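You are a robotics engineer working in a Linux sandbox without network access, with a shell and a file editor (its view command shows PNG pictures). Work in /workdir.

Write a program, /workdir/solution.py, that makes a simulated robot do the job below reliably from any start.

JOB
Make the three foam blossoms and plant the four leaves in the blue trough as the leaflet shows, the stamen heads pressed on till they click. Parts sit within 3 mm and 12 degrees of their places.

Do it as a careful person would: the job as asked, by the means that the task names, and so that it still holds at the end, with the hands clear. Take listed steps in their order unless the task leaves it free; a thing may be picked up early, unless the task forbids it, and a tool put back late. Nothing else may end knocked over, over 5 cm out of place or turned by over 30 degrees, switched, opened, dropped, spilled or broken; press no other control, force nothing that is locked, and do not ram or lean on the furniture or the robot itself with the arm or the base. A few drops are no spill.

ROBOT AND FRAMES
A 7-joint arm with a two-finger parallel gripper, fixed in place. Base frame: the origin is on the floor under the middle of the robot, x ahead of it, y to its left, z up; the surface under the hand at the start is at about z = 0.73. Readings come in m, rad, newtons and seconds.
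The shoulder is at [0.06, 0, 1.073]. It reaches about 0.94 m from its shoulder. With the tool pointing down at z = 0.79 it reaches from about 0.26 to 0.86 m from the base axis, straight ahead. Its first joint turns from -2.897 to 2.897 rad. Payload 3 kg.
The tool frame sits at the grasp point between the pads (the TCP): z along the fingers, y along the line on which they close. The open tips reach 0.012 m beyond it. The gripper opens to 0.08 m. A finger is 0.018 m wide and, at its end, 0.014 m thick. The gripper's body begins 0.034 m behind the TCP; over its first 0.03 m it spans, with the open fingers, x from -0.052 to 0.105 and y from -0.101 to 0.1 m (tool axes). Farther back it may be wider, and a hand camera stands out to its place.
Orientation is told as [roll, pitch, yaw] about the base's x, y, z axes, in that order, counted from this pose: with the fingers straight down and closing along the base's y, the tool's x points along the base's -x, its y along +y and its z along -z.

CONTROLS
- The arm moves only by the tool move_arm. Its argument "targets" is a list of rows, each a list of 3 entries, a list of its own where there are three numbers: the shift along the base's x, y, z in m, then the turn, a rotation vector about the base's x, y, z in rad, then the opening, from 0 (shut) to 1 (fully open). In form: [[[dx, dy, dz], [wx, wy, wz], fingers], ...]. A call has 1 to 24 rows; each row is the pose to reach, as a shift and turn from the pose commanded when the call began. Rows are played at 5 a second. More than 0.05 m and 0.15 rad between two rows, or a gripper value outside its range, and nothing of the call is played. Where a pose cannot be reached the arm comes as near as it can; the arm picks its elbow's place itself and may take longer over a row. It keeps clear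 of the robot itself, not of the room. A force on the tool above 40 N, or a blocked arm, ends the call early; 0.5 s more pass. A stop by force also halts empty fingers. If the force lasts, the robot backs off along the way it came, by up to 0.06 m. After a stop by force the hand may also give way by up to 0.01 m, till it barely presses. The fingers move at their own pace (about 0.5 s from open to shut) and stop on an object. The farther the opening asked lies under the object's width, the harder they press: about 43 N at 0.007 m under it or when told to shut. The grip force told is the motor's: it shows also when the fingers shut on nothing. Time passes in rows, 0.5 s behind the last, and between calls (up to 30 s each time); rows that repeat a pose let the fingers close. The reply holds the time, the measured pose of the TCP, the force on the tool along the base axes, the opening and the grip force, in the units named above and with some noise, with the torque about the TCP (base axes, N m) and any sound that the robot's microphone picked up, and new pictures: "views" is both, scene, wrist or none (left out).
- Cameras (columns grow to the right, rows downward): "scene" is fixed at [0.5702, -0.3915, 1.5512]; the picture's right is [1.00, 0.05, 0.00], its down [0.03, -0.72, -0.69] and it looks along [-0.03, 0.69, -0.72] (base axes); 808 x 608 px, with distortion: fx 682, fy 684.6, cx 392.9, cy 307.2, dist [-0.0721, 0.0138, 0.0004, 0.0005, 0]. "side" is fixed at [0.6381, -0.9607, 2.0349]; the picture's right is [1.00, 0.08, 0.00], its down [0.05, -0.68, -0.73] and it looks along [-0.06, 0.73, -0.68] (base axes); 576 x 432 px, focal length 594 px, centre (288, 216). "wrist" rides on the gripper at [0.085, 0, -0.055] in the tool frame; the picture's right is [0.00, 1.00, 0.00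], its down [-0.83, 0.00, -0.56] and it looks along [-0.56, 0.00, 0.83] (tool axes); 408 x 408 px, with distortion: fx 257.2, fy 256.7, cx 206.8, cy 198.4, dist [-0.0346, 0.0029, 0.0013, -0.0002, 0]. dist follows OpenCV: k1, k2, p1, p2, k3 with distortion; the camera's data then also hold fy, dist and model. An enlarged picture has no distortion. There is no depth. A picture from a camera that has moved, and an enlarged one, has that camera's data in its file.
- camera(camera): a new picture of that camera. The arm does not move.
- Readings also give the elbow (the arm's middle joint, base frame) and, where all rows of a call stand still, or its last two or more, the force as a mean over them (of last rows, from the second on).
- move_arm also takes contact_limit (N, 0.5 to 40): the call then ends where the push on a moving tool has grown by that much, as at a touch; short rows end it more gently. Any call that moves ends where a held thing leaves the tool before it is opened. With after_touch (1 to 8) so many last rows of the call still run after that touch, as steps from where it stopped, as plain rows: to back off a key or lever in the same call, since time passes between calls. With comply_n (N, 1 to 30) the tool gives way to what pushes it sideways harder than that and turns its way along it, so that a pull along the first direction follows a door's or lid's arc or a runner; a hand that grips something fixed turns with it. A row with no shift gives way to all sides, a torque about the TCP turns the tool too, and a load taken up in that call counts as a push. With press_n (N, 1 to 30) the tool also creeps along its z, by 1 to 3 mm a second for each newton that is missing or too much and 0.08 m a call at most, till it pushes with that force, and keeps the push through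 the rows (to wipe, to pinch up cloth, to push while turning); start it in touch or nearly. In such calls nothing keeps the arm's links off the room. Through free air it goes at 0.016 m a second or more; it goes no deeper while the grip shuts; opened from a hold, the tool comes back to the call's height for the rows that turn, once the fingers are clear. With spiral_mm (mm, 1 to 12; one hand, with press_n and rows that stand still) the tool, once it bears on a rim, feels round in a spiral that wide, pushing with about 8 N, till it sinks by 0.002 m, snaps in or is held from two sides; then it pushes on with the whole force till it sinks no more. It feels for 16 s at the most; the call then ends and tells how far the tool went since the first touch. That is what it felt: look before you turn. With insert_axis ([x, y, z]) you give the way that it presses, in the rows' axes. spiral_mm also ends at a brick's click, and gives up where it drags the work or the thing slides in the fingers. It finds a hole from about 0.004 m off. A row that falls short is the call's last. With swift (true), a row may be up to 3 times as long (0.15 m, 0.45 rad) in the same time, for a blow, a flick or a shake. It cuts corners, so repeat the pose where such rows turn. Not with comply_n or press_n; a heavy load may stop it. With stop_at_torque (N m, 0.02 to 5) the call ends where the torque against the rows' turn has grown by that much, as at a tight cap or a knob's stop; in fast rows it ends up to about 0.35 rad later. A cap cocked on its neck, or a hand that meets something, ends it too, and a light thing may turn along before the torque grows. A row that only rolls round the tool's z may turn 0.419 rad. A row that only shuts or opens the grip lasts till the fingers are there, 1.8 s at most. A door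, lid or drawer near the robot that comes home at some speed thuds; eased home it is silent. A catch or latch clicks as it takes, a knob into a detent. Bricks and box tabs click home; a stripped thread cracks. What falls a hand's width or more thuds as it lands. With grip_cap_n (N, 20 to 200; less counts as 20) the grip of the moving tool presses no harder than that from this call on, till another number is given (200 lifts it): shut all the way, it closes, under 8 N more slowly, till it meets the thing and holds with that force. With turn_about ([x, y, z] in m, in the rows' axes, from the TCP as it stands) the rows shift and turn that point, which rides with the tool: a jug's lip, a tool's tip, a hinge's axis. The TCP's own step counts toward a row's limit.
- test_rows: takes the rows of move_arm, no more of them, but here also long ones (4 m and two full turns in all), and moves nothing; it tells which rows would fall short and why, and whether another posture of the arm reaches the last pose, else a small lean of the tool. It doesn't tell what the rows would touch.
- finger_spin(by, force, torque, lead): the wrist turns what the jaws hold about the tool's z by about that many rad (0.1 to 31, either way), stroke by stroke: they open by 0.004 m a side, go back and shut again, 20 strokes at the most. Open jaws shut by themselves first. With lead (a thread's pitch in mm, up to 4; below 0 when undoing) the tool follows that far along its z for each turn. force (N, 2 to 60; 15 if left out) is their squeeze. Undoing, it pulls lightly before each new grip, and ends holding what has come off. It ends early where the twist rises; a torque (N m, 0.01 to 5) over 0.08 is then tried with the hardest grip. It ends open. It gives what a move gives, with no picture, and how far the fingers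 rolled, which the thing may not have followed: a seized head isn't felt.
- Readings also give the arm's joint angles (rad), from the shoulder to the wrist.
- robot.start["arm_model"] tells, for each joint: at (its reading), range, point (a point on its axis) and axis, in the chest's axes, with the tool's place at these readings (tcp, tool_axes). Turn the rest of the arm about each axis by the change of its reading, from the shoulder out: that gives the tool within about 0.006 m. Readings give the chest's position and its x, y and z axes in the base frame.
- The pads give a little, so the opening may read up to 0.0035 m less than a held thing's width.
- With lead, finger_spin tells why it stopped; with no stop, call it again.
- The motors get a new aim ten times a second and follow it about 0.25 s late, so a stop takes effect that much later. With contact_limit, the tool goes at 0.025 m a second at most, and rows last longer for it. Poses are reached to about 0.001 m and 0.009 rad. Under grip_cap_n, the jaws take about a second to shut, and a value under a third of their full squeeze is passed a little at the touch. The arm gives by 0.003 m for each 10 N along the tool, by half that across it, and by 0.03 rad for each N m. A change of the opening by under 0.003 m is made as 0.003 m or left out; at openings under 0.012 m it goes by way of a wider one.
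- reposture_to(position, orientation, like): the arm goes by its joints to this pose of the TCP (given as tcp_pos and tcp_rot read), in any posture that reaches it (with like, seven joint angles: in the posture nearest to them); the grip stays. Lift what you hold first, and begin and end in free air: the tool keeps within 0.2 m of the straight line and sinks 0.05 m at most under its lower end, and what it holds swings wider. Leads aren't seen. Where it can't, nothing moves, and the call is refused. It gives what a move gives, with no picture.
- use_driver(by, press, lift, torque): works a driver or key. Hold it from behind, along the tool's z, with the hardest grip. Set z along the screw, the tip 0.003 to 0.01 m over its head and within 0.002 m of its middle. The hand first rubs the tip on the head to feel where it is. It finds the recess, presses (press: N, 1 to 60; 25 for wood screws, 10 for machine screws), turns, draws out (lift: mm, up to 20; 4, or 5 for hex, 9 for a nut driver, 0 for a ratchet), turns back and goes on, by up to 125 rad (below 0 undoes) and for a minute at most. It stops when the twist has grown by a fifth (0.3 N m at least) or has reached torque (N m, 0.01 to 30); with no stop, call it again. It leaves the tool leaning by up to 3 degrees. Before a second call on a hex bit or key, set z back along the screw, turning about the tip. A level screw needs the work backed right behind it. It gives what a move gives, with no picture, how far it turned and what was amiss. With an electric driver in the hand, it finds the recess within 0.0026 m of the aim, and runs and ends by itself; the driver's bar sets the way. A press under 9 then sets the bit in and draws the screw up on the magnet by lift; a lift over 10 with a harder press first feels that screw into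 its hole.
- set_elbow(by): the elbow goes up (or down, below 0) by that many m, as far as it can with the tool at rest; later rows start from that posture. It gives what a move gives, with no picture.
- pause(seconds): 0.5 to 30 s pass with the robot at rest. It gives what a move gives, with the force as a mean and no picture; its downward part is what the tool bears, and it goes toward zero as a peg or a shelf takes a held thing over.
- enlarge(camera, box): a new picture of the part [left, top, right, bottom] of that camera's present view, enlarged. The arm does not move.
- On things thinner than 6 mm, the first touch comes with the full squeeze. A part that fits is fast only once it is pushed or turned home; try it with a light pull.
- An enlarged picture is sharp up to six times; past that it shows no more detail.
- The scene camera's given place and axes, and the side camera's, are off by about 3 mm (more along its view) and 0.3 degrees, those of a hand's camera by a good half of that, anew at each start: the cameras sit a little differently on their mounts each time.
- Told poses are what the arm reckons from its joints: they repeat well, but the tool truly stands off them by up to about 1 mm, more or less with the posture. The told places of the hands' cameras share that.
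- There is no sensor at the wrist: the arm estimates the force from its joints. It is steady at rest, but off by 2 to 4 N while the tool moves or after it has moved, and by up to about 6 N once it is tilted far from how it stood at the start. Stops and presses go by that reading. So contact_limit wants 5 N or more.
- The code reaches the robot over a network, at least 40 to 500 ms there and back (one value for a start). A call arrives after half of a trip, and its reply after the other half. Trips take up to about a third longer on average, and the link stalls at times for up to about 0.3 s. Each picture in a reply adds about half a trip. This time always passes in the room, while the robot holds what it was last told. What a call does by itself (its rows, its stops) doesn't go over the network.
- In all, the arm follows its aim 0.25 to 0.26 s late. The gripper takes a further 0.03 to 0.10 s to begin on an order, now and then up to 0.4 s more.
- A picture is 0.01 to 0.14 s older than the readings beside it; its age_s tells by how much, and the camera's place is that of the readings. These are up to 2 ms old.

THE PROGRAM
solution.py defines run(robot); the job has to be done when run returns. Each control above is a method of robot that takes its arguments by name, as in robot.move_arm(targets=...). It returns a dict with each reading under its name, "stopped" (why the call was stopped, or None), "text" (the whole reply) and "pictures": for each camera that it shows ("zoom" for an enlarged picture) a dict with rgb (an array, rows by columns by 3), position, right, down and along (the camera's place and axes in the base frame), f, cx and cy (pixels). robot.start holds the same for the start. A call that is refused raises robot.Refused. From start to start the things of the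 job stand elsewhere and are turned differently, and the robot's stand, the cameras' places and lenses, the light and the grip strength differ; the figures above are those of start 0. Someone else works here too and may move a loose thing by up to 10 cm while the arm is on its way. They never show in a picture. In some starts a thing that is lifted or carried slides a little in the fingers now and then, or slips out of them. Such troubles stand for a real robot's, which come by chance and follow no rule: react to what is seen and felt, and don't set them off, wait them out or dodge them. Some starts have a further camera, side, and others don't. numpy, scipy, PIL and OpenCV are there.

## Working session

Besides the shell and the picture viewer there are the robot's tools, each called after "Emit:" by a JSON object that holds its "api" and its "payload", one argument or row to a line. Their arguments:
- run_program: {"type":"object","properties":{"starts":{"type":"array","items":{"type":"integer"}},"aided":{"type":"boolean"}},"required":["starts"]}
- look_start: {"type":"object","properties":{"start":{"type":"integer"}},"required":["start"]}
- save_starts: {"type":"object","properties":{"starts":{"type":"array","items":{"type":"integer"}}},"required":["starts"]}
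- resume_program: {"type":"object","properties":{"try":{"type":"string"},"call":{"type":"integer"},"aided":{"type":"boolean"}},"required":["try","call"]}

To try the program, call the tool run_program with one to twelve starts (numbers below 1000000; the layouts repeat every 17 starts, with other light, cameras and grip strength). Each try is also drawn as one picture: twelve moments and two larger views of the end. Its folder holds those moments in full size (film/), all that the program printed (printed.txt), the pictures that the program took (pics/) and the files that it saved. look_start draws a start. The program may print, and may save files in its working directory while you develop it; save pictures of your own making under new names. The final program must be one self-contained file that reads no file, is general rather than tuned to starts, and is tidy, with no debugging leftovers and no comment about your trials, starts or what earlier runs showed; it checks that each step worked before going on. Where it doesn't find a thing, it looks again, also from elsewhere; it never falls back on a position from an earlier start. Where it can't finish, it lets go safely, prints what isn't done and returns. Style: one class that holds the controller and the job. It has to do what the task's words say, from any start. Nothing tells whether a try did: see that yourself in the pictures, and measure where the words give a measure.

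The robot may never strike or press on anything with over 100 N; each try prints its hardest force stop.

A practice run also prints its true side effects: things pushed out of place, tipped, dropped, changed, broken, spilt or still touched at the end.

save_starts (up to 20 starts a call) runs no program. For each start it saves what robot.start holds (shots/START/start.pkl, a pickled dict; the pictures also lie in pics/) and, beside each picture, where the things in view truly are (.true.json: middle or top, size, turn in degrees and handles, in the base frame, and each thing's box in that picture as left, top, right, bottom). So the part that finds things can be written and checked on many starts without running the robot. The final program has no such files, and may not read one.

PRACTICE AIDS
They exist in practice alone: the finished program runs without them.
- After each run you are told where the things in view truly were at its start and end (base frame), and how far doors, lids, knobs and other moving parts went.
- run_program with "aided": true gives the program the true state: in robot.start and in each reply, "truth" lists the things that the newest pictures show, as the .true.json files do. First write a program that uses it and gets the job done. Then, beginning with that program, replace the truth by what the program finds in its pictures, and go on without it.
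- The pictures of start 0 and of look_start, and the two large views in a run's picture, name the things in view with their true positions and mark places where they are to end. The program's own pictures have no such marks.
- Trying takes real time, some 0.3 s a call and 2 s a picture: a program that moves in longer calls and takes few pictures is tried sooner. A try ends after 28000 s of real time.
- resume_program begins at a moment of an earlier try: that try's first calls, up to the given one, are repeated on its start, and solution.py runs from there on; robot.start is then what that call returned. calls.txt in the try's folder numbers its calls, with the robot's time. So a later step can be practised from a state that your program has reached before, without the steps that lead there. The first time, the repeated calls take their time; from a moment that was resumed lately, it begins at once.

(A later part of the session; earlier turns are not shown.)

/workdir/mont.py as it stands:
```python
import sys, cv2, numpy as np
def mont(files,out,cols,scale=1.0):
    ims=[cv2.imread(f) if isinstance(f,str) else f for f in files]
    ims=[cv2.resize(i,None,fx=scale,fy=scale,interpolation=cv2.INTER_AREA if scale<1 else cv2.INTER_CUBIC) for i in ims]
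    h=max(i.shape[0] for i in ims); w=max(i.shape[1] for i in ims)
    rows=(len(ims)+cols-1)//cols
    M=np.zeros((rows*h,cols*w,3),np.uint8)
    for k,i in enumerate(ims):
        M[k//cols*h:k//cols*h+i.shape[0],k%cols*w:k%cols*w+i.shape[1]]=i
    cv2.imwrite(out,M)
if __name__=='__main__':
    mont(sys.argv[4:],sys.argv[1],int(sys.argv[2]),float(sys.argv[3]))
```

```bash
cd /workdir && cat src/j_grasp.py; cat src/b_kit.py
```

```text
# ---------------------------------------------------------------- ways to hold the parts (mm and degrees)

PAD, SIGHT_TO_PADS, SIDE_ON = box_corners(FINGER[0])[:, ::2], unit([-85, 0, 63]), 50


def pinches(sides, leans, pasts, lows):
    """Tool poses in a part's frame that close across its axis, each with the camera on either hand: coming from a
    side, leaning so far off the axis, the pads reaching so far past the axis and so low along it."""
    side, lean, past, low = [a.ravel() for a in np.meshgrid(sides, leans, pasts, lows)]
    tools, rounds = np.tile(np.eye(4), (2, len(side), 1, 1))
    tools[:, :3, :3] = Rotation.from_rotvec(np.outer(np.radians(lean), [0, 1, 0])).as_matrix() @ POINTING_DOWN[:3, :3]
    tools[:, :3:2, 3] = np.column_stack([-past, low]) * MM - (tools[:, :3:2, :3:2] @ PAD.T).min(2)
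    rounds[:, :3, :3] = Rotation.from_rotvec(np.outer(np.radians(side), UP)).as_matrix()
    return np.concatenate([rounds @ tools, rounds @ tools @ spin(180)])


def grasp_set(tools, cost, width, grip, spread):
    """Grasps of a place that wide, with the opening that holds it and the one with which the hand comes and goes."""
    return [Record(tools=tools, cost=cost + np.zeros(len(tools)), width=width * MM, grip=grip * MM, spread=spread * MM,
                   askew=np.eye(4))]


def shank_grasps(span, width, grip, spread, lows):
    """Grasps of a round shank between two heights; the more of it lies on the pads, the better."""
    tools = pinches(0, range(0, 181, 10), (2.2, 3.4, 4.8, 8), lows)
    axis = carried(inverse(tools), np.outer(np.arange(*span, 0.5) * MM, UP))
    axis[..., 1] = 7 * MM
    covered = (np.clip(-box_gap(axis, FINGER[0]) / (4 * MM), 0, 1) ** 2).sum(1) / 2
    tools, cost = tools[covered > 0.7], 5 / (0.7 + covered[covered > 0.7])
    return [grasp_set(spin(side) @ tools, cost, width, grip, spread)[0] for side in range(0, 360, 10)]


def stalk_grasps():
    """Grasps of the leaf's shank with which the fingers keep off the blade even as they sink into the foam."""
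    grasps = joined(shank_grasps((0, 17), 12, 0, 21, (-17, -14, -11, -9.6, -8.4, -7.2, -5, -3, 1, 3, 6)))
    points = mesh([blade("leaf")], 1).points
    root = points[np.abs(points[:, 0] - 7.5 * MM) < 2.6 * MM]
    gaps = [points_gap(tools, 6.3 * MM, 0.012, root) for tools in np.array_split(grasps.tools, 50)]
    return [chosen(grasps, np.concatenate(gaps) > 0)]


def sight_angle(tools):
    """How far the camera looks off the axis of a stamen head that is gripped so; it must see it from the side
    to tell how it leans."""
    return np.degrees(np.arccos(np.abs(tools[..., 2, :3] @ SIGHT_TO_PADS)))


def brush_grasps(least):
    """Grasps of the stamen head's brush with which the camera looks at least so far off its axis."""
    grasps = joined(shank_grasps((11, 23), 17, 0, 25, (0, 3, 6, 9, 11)))
    aside = sight_angle(grasps.tools)
    return rated(grasps, np.where(aside > least, (np.maximum(0, 60 - aside) / 25) ** 2, np.inf))


def blade_grasps():
    """Grasps of the leaf by the faces of its blade, from all round."""
    tools = [pose(np.array([radius, 0, height]) * MM) @ turn([0, -np.radians(slope), 0]) @ spin(side)
             @ turn([np.pi / 2, 0, 0]) @ pose(UP * (past * MM - PAD_TIP)) @ spin(flip)
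             for radius, height, slope in ((17, 19, 23), (27, 22.5, 16), (37, 24.5, 8)) for side in range(0, 360, 10)
             for past in (-2, 2) for flip in (0, 180)]
    return grasp_set(np.array(tools), 1, 1.5, 0, 16)


def rough_grasps(points, T):
    """Pinches at any slant with a part's widest points on the pads: good enough to move it where there is room.
    Foam slips off unless these points lie farther from the pads' edges than they are pressed in."""
    turns = np.array([spin(yaw) @ POINTING_DOWN @ turn([roll, pitch, 0]) for yaw in range(0, 360, 10)
                      for roll in np.linspace(-0.36, 0.36, 7) for pitch in np.linspace(-0.75, 0.75, 11)])
    tools = inverse(pose(axes=T[:3, :3])) @ turns
    local = points @ tools[:, :3, :3]
    ends = [np.average(local, 1, np.exp(side * local[..., 1:2] / (0.4 * MM)) * np.ones(3)) for side in (-1, 1)]
    span, middle = np.abs(ends[1] - ends[0]) / MM, (ends[0] + ends[1]) / 2
    skew, grasps = np.hypot(span[:, 0], span[:, 2]) / span[:, 1], []
    for aside in (-6, -3, 0, 3, 6):
        for past in (1.5, 2.5, 4, 4.7, 5.4, 6.1, 7):
            margin = np.minimum(PAD_HALF / MM - abs(aside) - span[:, 0] / 2, past - span[:, 2] / 2)
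            good = (margin > 0) & (skew < 0.5)
            placed = tools[good]
            placed[:, :3, 3] = np.einsum("nij,nj->ni", placed[:, :3, :3],
                                         middle[good] + [aside * MM, 0, past * MM - PAD_TIP])
            width = span[good, 1] + 0.8
            cost = 4 * skew[good] + 3 / (1 + margin[good]) + 0.6 * np.maximum(0, 0.105 * width - margin[good]) ** 2
            grasps += grasp_set(placed, cost, width, 0.86 * width, width + 6)
    return joined(grasps)


def slanted(grasps, rolls, yaws):
    """The grasps with the pads set askew and the fingers opened just enough: the part comes into line as they close."""
    pivot, skewed = pose(UP * 0.008), []
    for roll, yaw in [(roll, yaw) for roll in rolls for yaw in yaws]:
        width = grasps.width + 0.016 * np.hypot(roll, yaw) ** 1.3 * np.where(grasps.width < 3 * MM, 1.8, 1)
        askew = pivot @ turn([roll, 0, yaw]) @ inverse(pivot)
        skewed.append(Record(tools=grasps.tools @ askew, askew=askew, grip=grasps.grip, width=width,
                             spread=width + 6 * MM, cost=grasps.cost + 1 + 3 * np.hypot(roll, yaw)))
    return joined(skewed)


def makeshift_grasps(part):
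    """Sets of grasps, each less sure than the last, for a part that is hard to get at."""
    if part.kind == "head":
        yield brush_grasps(20)
    if part.kind != "leaf":
        yield rough_grasps(MODELS[part.kind].hull, part.pose)
        return
    yield slanted(GRASPS["leaf"], (-0.4, 0, 0.4), (-0.4, 0, 0.4))
    yield slanted(joined(blade_grasps()), np.linspace(-0.5, 0.5, 11), np.linspace(-0.8, 0.8, 9))
    points = mesh([blade("leaf")], 1).points
    yield joined([rough_grasps(spread_out(points[np.abs(points[:, 0] - radius * MM) < 4 * MM], 40), part.pose)
                  for radius in (17, 23, 29, 36)])


def rim_grasps(side, low, width, grip, leans=(0, 9, 18, 27), aside=0.0):
    """Grasps of a layer by its rim: upright, and, for one that lies on its face, from its back."""
    grasps = []
    for lean, height in [(lean, low - lean / 12) for lean in leans] + [(180, -5), (168, -7), (156, -8)]:
        past = (PAD_HALF * abs(np.cos(np.radians(lean))) + 0.006 * np.sin(np.radians(lean))) / MM
        tools = np.concatenate([pinches(np.arange(5) * 72 + side + half, lean, past + sign * aside, height + up)
                                for half, sign in ((0, -1), (180, 1)) for up in (0, 1.5)])
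        for roll in (0, -9, 9):
            cost = ((min(lean, 180 - lean) / 22) ** 2 + abs(roll) / 8
                    + 0.1 * (tools[:, 2, 3] - tools[:, 2, 3].min()) / MM)
            grasps += grasp_set(tools @ pose(UP * 0.005) @ turn([np.radians(roll), 0, 0]) @ pose(UP * -0.005), cost,
                                width, grip, 1.05 * width + 10)
    return grasps


def joined(grasps):
    shapes = dict(tools=(4, 4), askew=(4, 4), cost=(), width=(), grip=(), spread=())
    return Record(**{name: np.concatenate([np.resize(vars(each)[name], (len(each.tools), *shape)) for each in grasps])
                     for name, shape in shapes.items()})


def chosen(grasps, index):
    return Record(**{name: values[index] for name, values in vars(grasps).items()})


def rated(grasps, cost):
    """The grasps with a further cost, less those for which it is endless."""
    return chosen(Record(**{**vars(grasps), "cost": grasps.cost + cost}), np.isfinite(cost))


def clear_of(kind, grasps):
    """Those grasps with which the fingers keep off the rest of the part as they come and as they close."""
    points, gaps = spread_out(MODELS[kind].points, 200), [[]]
    for first in range(0, len(grasps.cost), 500):
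        some = chosen(grasps, slice(first, first + 500))
        closed = np.maximum(some.width + 2 * MM, 5.5 * MM)
        gaps.append(np.min([points_gap(some.tools @ pose(UP * -back), narrow, some.spread, points)
                            for back, narrow in ((0, closed), (0.012, some.spread), (0.024, some.spread))], 0))
    gap = np.concatenate(gaps)
    return rated(grasps, np.where(gap > 0, np.maximum(0, 1 - gap / MM), np.inf))


GRASPS = dict(
    calyx=joined(rim_grasps(0, 3.2, 32.6, 30.1, aside=1)), large=joined(rim_grasps(90, 4, 56.5, 47, (0, 9, 18))),
    medium=joined(rim_grasps(90, 6, 47, 39, (0, 9, 18))), small=joined(rim_grasps(90, 7, 38.3, 33.2)),
    leaf=clear_of("leaf", joined(stalk_grasps() + blade_grasps())),
    head=brush_grasps(SIDE_ON))


# Poses with the open fingers on either side of a planted leaf's blade.
FORKS = clear_of("leaf", joined(grasp_set(pinches(0, range(-15, 76, 15), -18, 15), 0, 27.2, 38, 38)))
FORK_PLAY = np.degrees((38 - 27.2) / 2 / 27)


def rakes(part, outward):
    """Poses of the open hand, stretched far out, with the tip of one finger on the part; best on its middle."""
    spots, middle = spread_out(part_points(part) * [1, 1, 0], 40), middle_of(part) * [1, 1, 0]
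    tools = np.array([spin(heading(outward) - side * yaw) @ turn([0, -np.radians(lean), 0]) @ POINTING_DOWN
                      @ spin(180 - side * 11) @ pose((PAD_HALF, side * (FULL_OPENING / 2 + 7 * MM), -PAD_TIP))
                      for side in (-1, 1) for yaw in range(0, 51, 10) for lean in range(35, 56, 4)])
    return Record(tools=np.concatenate([shifted(tools, spot + UP * (support_height(spot) + 2 * MM)) for spot in spots]),
                  cost=np.repeat(np.linalg.norm(spots - middle, axis=1) / (3 * MM), len(tools)))


def pinch_point(kind, seat):
    """The point of a part, seated so in the fingers, about which it may swivel."""
    if kind == "leaf":
        return inverse(seat)[:3, 3]
    points = MODELS[kind].hull
    return np.mean([np.average(points, 0, np.exp(side * apply(seat, points)[:, 1] / MM)) for side in (-1, 1)], 0)


def without_holes(view, trough):
    """The view with the trough's holes blanked out, as their rims would pass for the end of a leaf's pin."""
    depth = view.depth.copy()
    for hole in HOLES:
        rim = apply(trough, [np.r_[hole, 0] * MM + 6.5 * MM * bearing(degrees) for degrees in range(0, 360, 30)])
        if in_picture(view, pixels(view, rim)).any():
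            cv2.fillConvexPoly(depth, pixels(view, rim).astype(np.int32), 0)
    return Record(**{**vars(view), "depth": depth})


def held_fit(kind, seat, view, squash, measured):
    """Fits a part in the fingers, which may have slid down or swivelled from its seat there. The picture tells little
    of its distance, so that is left to the seat of a head or calyx, and to the measured seat of a leaf."""
    leaf, axes, pivot = kind == "leaf", view.tool[:3, :3], pinch_point(kind, seat)
    pinch = dict(twist=6, pivot=pivot, axis=axes[:, 1], squash=squash, squash_doubt=0.1 * squash + 1e-5)
    ways = dict(leaf=dict(shift=2), calyx=dict(shift=(0.1, 1, 1), axes=axes),
                head=dict(shift=(1.2, 1.2, 0.15), reaches=FINE_REACHES)).get(kind, dict(shift=(1.2, 1.2, 0.8)))
    best, good = Record(fit=-1), dict(leaf=0.86, calyx=0.86, head=0.7).get(kind, 0.78)
    if leaf and measured:
        fit = refine(MODELS[kind], view.tool @ seat, [view], shift=(0.4, 1, 0.4), axes=axes, tilt=2, **pinch)
        best = Record(pose=fit.pose, fit=fit.fit + 0.03, seat=inverse(view.tool) @ fit.pose)
    for drop, tip in [(drop, tip) for drop in (0, 3, 6, 10, -3) for tip in (0, -0.15, 0.15, -0.3, 0.3, -0.47, 0.47)]:
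        if best.fit > good:
            break
        guess = nudged(view.tool @ seat, np.r_[-UP * drop * MM, axes[:, 1] * tip], pivot)
        fit = Record(pose=guess)
        for _ in range(1 + leaf):
            fit = refine(MODELS[kind], fit.pose, [view], tilt=6, **pinch, **ways)
        if fit.fit > best.fit + (0.01 if leaf else 0.05):
            best = Record(pose=fit.pose, fit=fit.fit, seat=inverse(view.tool) @ (fit.pose if leaf else guess))
    return best


def lean_cost(arm, tools):
    """A first, quick rating of the tool's poses: upright is best; out of reach or in the table won't do."""
    cost, index = np.full(len(tools), np.inf), np.flatnonzero((tools[:, 2, 2] < 0) & within_reach(arm, tools))
    ends = carried(tools[index], np.array([(-PAD_HALF, 0, PAD_TIP), (PAD_HALF, 0, PAD_TIP), (0.1, 0, -0.05)]))
    index = index[room_gap(ends).min(1) > 0]
    cost[index] = (np.degrees(np.arccos(np.minimum(-tools[index, 2, 2], 1))) / 60) ** 2
    return cost


def backed_off(tools, share=1.0):
    """The poses drawn back along the fingers: twice as far if these lie low, as a leaf's blade may rest on them."""
    out = np.array(tools)
    out[..., :3, 3] -= out[..., :3, 2] * share * APPROACH * (1 + (out[..., 2:3, 2] > -0.5))
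    return out


def swung(T, point, degrees):
    """T turned about the upright through the point."""
    return pose(point) @ spin(degrees) @ pose(-point) @ T


def between_pads(tools, spread, points):
    """Whether the fingers would catch one of the points as they close, at each pose."""
    local = (points - tools[:, None, :3, 3]) @ tools[:, :3, :3]
    return np.any((np.abs(local[..., 1]) < spread[:, None] / 2) & (box_gap(local * [1, 0, 1], FINGER[0]) < MM), 1)


def crowding_cost(tools, spread, fixed, loose):
    """Rates the room that the open hand has at the poses, and on its way out along the fingers."""
    cost = np.zeros(len(tools))
    for share, wanted in ((0, 0.5), (0.17, 2.5), (0.5, 4), (1, 6)):
        left = np.flatnonzero(np.isfinite(cost))
        for index in np.array_split(left, len(left) // 2000 + 1):
            out = backed_off(tools[index], share)
            gap, brush = hand_gap(out, spread[index], fixed) / MM, nearby_gap(out, spread[index], loose) / MM
            cost[index] += np.where((gap > 0.3) & (brush > -5),
                                    np.maximum(0, 1 - gap / wanted) + np.maximum(0, 1 - brush / 3) ** 2, np.inf)
    return cost


# ---------------------------------------------------------------- where the parts go

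APPROACH, HOVER, HEAD_HEIGHT = 35 * MM, 9 * MM, 24.7 * MM
LANE = boxes((-150, 150, 50, 160, -60, 100))[0]
# Where to try for a hole or a pin, one after another: along the camera's sight and across it.
TRIES = np.array([(0, 0), (1, 0), (-1.1, 0), (2.1, 0), (0.3, 1.1), (0.3, -1.1), (3.1, 0), (-2.1, 0)]) * MM
# The share of the tolerances that a part may use when it is put in, and before it is worth taking out again.
AT_FIRST, AT_LAST = 0.75, 0.96
SEATS = dict(calyx=0, large=11.9, medium=18.5, small=25.3, head=32.5)
# How high over its seat a part may be let go (mm), the best first.
RELEASES = dict(leaf=(0,), calyx=(1.5, 4, 7), large=(3, 6, 9), medium=(3, 6, 9), small=(3, 6, 8), head=(1.6,))
# How a part may be laid down, and what that costs. A layer let go on its edge drops on its back.
RESTS = dict(leaf=[(turn([side * np.radians(tilt), 0, 0]) @ spin(side * roll), cost) for side in (-1, 1)
                   for tilt, roll, cost in ((90, 20, 0), (90, 5, 2), (110, 10, 3), (130, 10, 4), (65, 15, 3))],
             head=[(turn([0, 1.48, 0]) @ spin(roll), 0) for roll in range(0, 360, 20)],
             **dict.fromkeys(LAYERS, [(np.eye(4), 0)] + [(turn([0, tilt, 0]) @ spin(roll), 2 + 2 * tilt)
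                                                         for tilt in (0.9, 1.25, 1.5) for roll in range(0, 72, 18)]))


def make_slots():
    """The places of all parts, in the leaflet's order. The left leaf is the last, as its hole is the best stand."""
    slots = [Record(kind="leaf", name=f"leaf {k + 1}", mouth=0.0, below=None,
                    pose=pose(np.r_[HOLES[k], 0] * MM) @ spin(LEAF_HEADINGS[k])) for k in (3, 2, 1, 0)]
    for kind in SEATS:
        for k, (x, y, z) in enumerate(STEMS):
            slots.append(Record(kind=kind, name=f"{NAMES[kind]} of blossom {k + 1}", mouth=(z + PIN_LENGTH) * MM,
                                pose=pose(np.array([x, y, z + SEATS[kind]]) * MM) @ spin(LAYER_HEADINGS.get(kind, 0)),
                                below=slots[-len(STEMS)] if kind != "calyx" else None))
    return slots


def anywhere(part):
    """A slot that stands for any free place on the mat."""
    return Record(kind=part.kind, name=None, pose=part.pose, below=None)


def make_target(T, cost, role, mouth):
    """A pose in which to let a part go, the way out from there, and how far along it the part comes to the mouth."""
    return Record(pose=T, cost=cost, role=role, rise=max(0.0, mouth - T[2, 3]), way=UP if role == "rest" else T[:3, 2])


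def is_at(kind, T, place, share):
    """Whether a part keeps within that share of the tolerances. A stamen head may still be waiting to be pressed on,
    which may turn the layers under it by a few degrees more."""
    return (distance(T, place) < (3 * share + (kind == "head")) * MM
            and np.hypot(*tilt_and_twist(kind, T, place)) < (12 - 3.3 * (kind in LAYERS)) * share)


def home_targets(slot, trough):
    mouth = slot.mouth + (LEAF_PIN if slot.kind == "leaf" else 0)
    return [make_target(shifted(trough @ slot.pose, UP * height * MM) @ spin(yaw), 0.4 * k, "home", mouth)
            for k, height in enumerate(RELEASES[slot.kind]) for yaw in range(0, 360, max(20, SYMMETRY[slot.kind]))]


def stand_targets(trough):
    """A leaf stuck into a hole, if need be leaning; best turned so that it can be taken again from above."""
    targets, above = [], pinches(180, 0, 3.6, 6)
    for place in (pose(np.r_[hole, 0] * MM) @ spin(yaw) for hole in HOLES for yaw in range(0, 360, 20)):
        cramped = hand_gap(place @ above, 0.021, STEM_POINTS).max() < 3 * MM
        targets += [make_target(trough @ place @ turn(bearing(side * 110 + 90) * np.radians(tilt)),
                                2 + 3 * cramped + (tilt / 10) ** 2, "stand", LEAF_PIN)
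                    for tilt, side in [(0, 1)] + [(tilt, side) for tilt in (5, 9, 12, 16) for side in (-1, 1)]]
    return targets


def pairings(targets, grasps, pairs):
    """For numbered pairs of a target and a grasp: the tool's poses, and how far a leaf must stay out of a stand
    for the pads to clear the soil."""
    target, grasp = np.divmod(pairs, len(grasps.cost))
    tools = targets.poses[target] @ grasps.tools[grasp]
    lowest = tools[:, 2, 3] + PAD_TIP * tools[:, 2, 2] - np.abs(tools[:, 2, :2]) @ [PAD_HALF, 0.017]
    lifts = np.maximum(0.5 * MM, MM - lowest) * targets.stands[target]
    tools[:, :3, 3] += lifts[:, None] * targets.poses[target, :3, 2]
    return tools, lifts


def rest_targets(part, spots):
    """The part laid down at the spots, in a handy way or else as it lies now."""
    targets = []
    for rest, cost in RESTS[part.kind] + [(pose(axes=part.pose[:3, :3]), 6)]:
        points = apply(rest, MODELS[part.kind].hull)
        resting = shifted(rest, -np.r_[points[:, :2].mean(0), points[:, 2].min()])
        targets += [make_target(pose(spot + UP * drop * MM) @ spin(yaw) @ resting,
                                15 + cost + 0.3 * k + drop / 2, "rest", -1)
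                    for k, spot in enumerate(spots) for yaw in range(0, 360, 60) for drop in (1.2, 5)]
    return targets


# ---------------------------------------------------------------- the kit (mm)
# The trough's frame: origin in the middle of the soil, x along it to the right, y towards the leaflet.

HOLES = ((-125, -30), (-45, -30), (45, -30), (125, -30))
LEAF_HEADINGS = (-145, -105, -75, -35)
STEMS = ((-95, 22, 30), (0, 22, 48), (95, 22, 30))
PIN_LENGTH, LEAF_PIN, SHANK = 40.3, 16 * MM, 12 * MM
LAYERS = ("calyx", "large", "medium", "small")
NAMES = dict(leaf="leaf", calyx="calyx", large="large petal layer", medium="medium petal layer",
             small="small petal layer", head="stamen head")
LAYER_HEADINGS = dict(calyx=0, large=0, medium=36, small=0)
HUBS = dict(calyx=(7.55, 11.8), large=(6.2, 7.2), medium=(6.2, 7.2), small=(6.2, 7.2))
# A blade: its thickness, its cupping, and along its rib the radius, the height and the half width.
BLADES = dict(
    calyx=(0.6, 0.19, [(5.3, 9.7, 3.5), (7.1, 9.8, 4.5), (8.9, 9.7, 4.7), (11.2, 9.4, 4.0), (13.6, 9.0, 2.7),
                       (15.3, 8.6, 1.5), (16.5, 8.3, 0.6), (17.1, 8.1, 0.1)]),
    large=(0.95, 0.1, [(5.0, 1.3, 2.5), (9.3, 1.3, 6.5), (13.6, 1.8, 8.3), (19.2, 3.2, 10.1), (24.4, 5.8, 10.6),
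                       (27.6, 8.7, 8.4), (29.3, 11.1, 5.0), (30.0, 12.3, 0.6)]),
    medium=(0.95, 0.1, [(3.9, 0.9, 2.5), (8.0, 1.2, 5.3), (12.0, 1.9, 7.0), (17.1, 3.7, 8.8), (21.4, 6.9, 8.8),
                        (23.7, 10.3, 6.7), (24.5, 12.9, 4.1), (24.6, 14.2, 0.6)]),
    small=(0.95, 0.12, [(3.6, 1.1, 2.0), (7.2, 1.1, 4.3), (10.8, 2.0, 5.8), (15.0, 4.5, 7.3), (18.1, 8.2, 6.9),
                        (19.6, 11.5, 5.1), (20.0, 14.0, 3.2), (20.1, 15.2, 0.4)]),
    leaf=(0.8, 0.16, [(1.1, 9.5, 2.5), (8.3, 14.1, 9.1), (15.9, 17.8, 12.9), (26.6, 21.6, 13.6), (37.7, 23.8, 10.2),
                      (46.2, 24.4, 5.9), (51.9, 24.2, 2.3), (54.7, 24.0, 0.3)]))


def blade(kind, degrees=0):
    thickness, cupping, stations = BLADES[kind]
    radius, height, half = np.array(stations).T[:, :, None]
    slope = np.arctan2(np.gradient(height, axis=0), np.gradient(radius, axis=0))
    across = np.array([-1, -0.5, 0, 0.5, 1, 1, 0.5, 0, -0.5, -1])
    lift = cupping * half * across ** 2 + np.repeat([0.5, -0.5], 5) * thickness
    points = np.dstack([radius - np.sin(slope) * lift, half * across, height + np.cos(slope) * lift])
    return surface(apply(spin(degrees), points), closed=True)


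def part_mesh(kind):
    if kind == "leaf":
        return mesh([lathe([(0, -16), (1.55, -16), (3, -14), (3, 0), (6, 0), (6, 17), (4, 20), (0, 20)], sides=16),
                     blade(kind)], 1.5)
    if kind == "head":
        return mesh([lathe([(2.2, 1), (3.2, 0), (5.6, 0), (6.1, 0.5), (6.1, 8.1), (6, 8.1), (5.6, 10.9), (4.9, 10.9),
                            (7.7, 21), (7.1, 22.2), (3.6, 23.6), (0, 24.4)])], 1.0)
    radius, height = HUBS[kind]
    hub = lathe([(2.18, 0), (radius, 0), (radius, height), (2.18, height), (2.18, 0)])
    return mesh([hub] + [blade(kind, 72 * k) for k in range(5)], 1.5)


def trough_mesh():
    def outline(length, width, radius, z):
        return [(sx * (length - radius) + radius * np.cos(a), sy * (width - radius) + radius * np.sin(a), z)
                for k, (sx, sy) in enumerate([(1, 1), (-1, 1), (-1, -1), (1, -1)])
                for a in (np.linspace(0, 1, 5) + k) * np.pi / 2]
    pieces = [surface([outline(147, 50, 12, -40), outline(147, 50, 12, 0), outline(142.8, 45.8, 7.9, 0)], closed=True),
              surface([outline(142.8, 45.8, 7.9, -0.01), outline(0.04, 0.04, 0.02, -0.01)], closed=True)]
    pieces += [lathe([(5.25, 0), (3.2, 0)], hole, 16) for hole in HOLES]
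    return mesh(pieces + stem_pieces(), 3)


def stem_pieces():
    return [lathe([(2.9, 0), (2.9, z - 5), (5.6, z), (1.75, z), (1.75, z + PIN_LENGTH - 2), (0.4, z + PIN_LENGTH)],
                  (x, y), 12) for x, y, z in STEMS]


MODELS = {kind: part_mesh(kind) for kind in LAYERS + ("leaf", "head")}
MODELS.update(trough=trough_mesh(), stems=mesh(stem_pieces(), 1))
```

```bash
cd /workdir && R=runs/062_start126; python3 mont.py v/a.png 5 0.65 $R/d097.jpg $R/d098.jpg $R/d099.jpg $R/d101.jpg $R/d102.jpg $R/d104.jpg $R/d105.jpg $R/d107.jpg $R/d108.jpg $R/d111.jpg $R/d114.jpg $R/d117.jpg $R/d118.jpg $R/d121.jpg $R/d125.jpg
```

```text
(no output)
```

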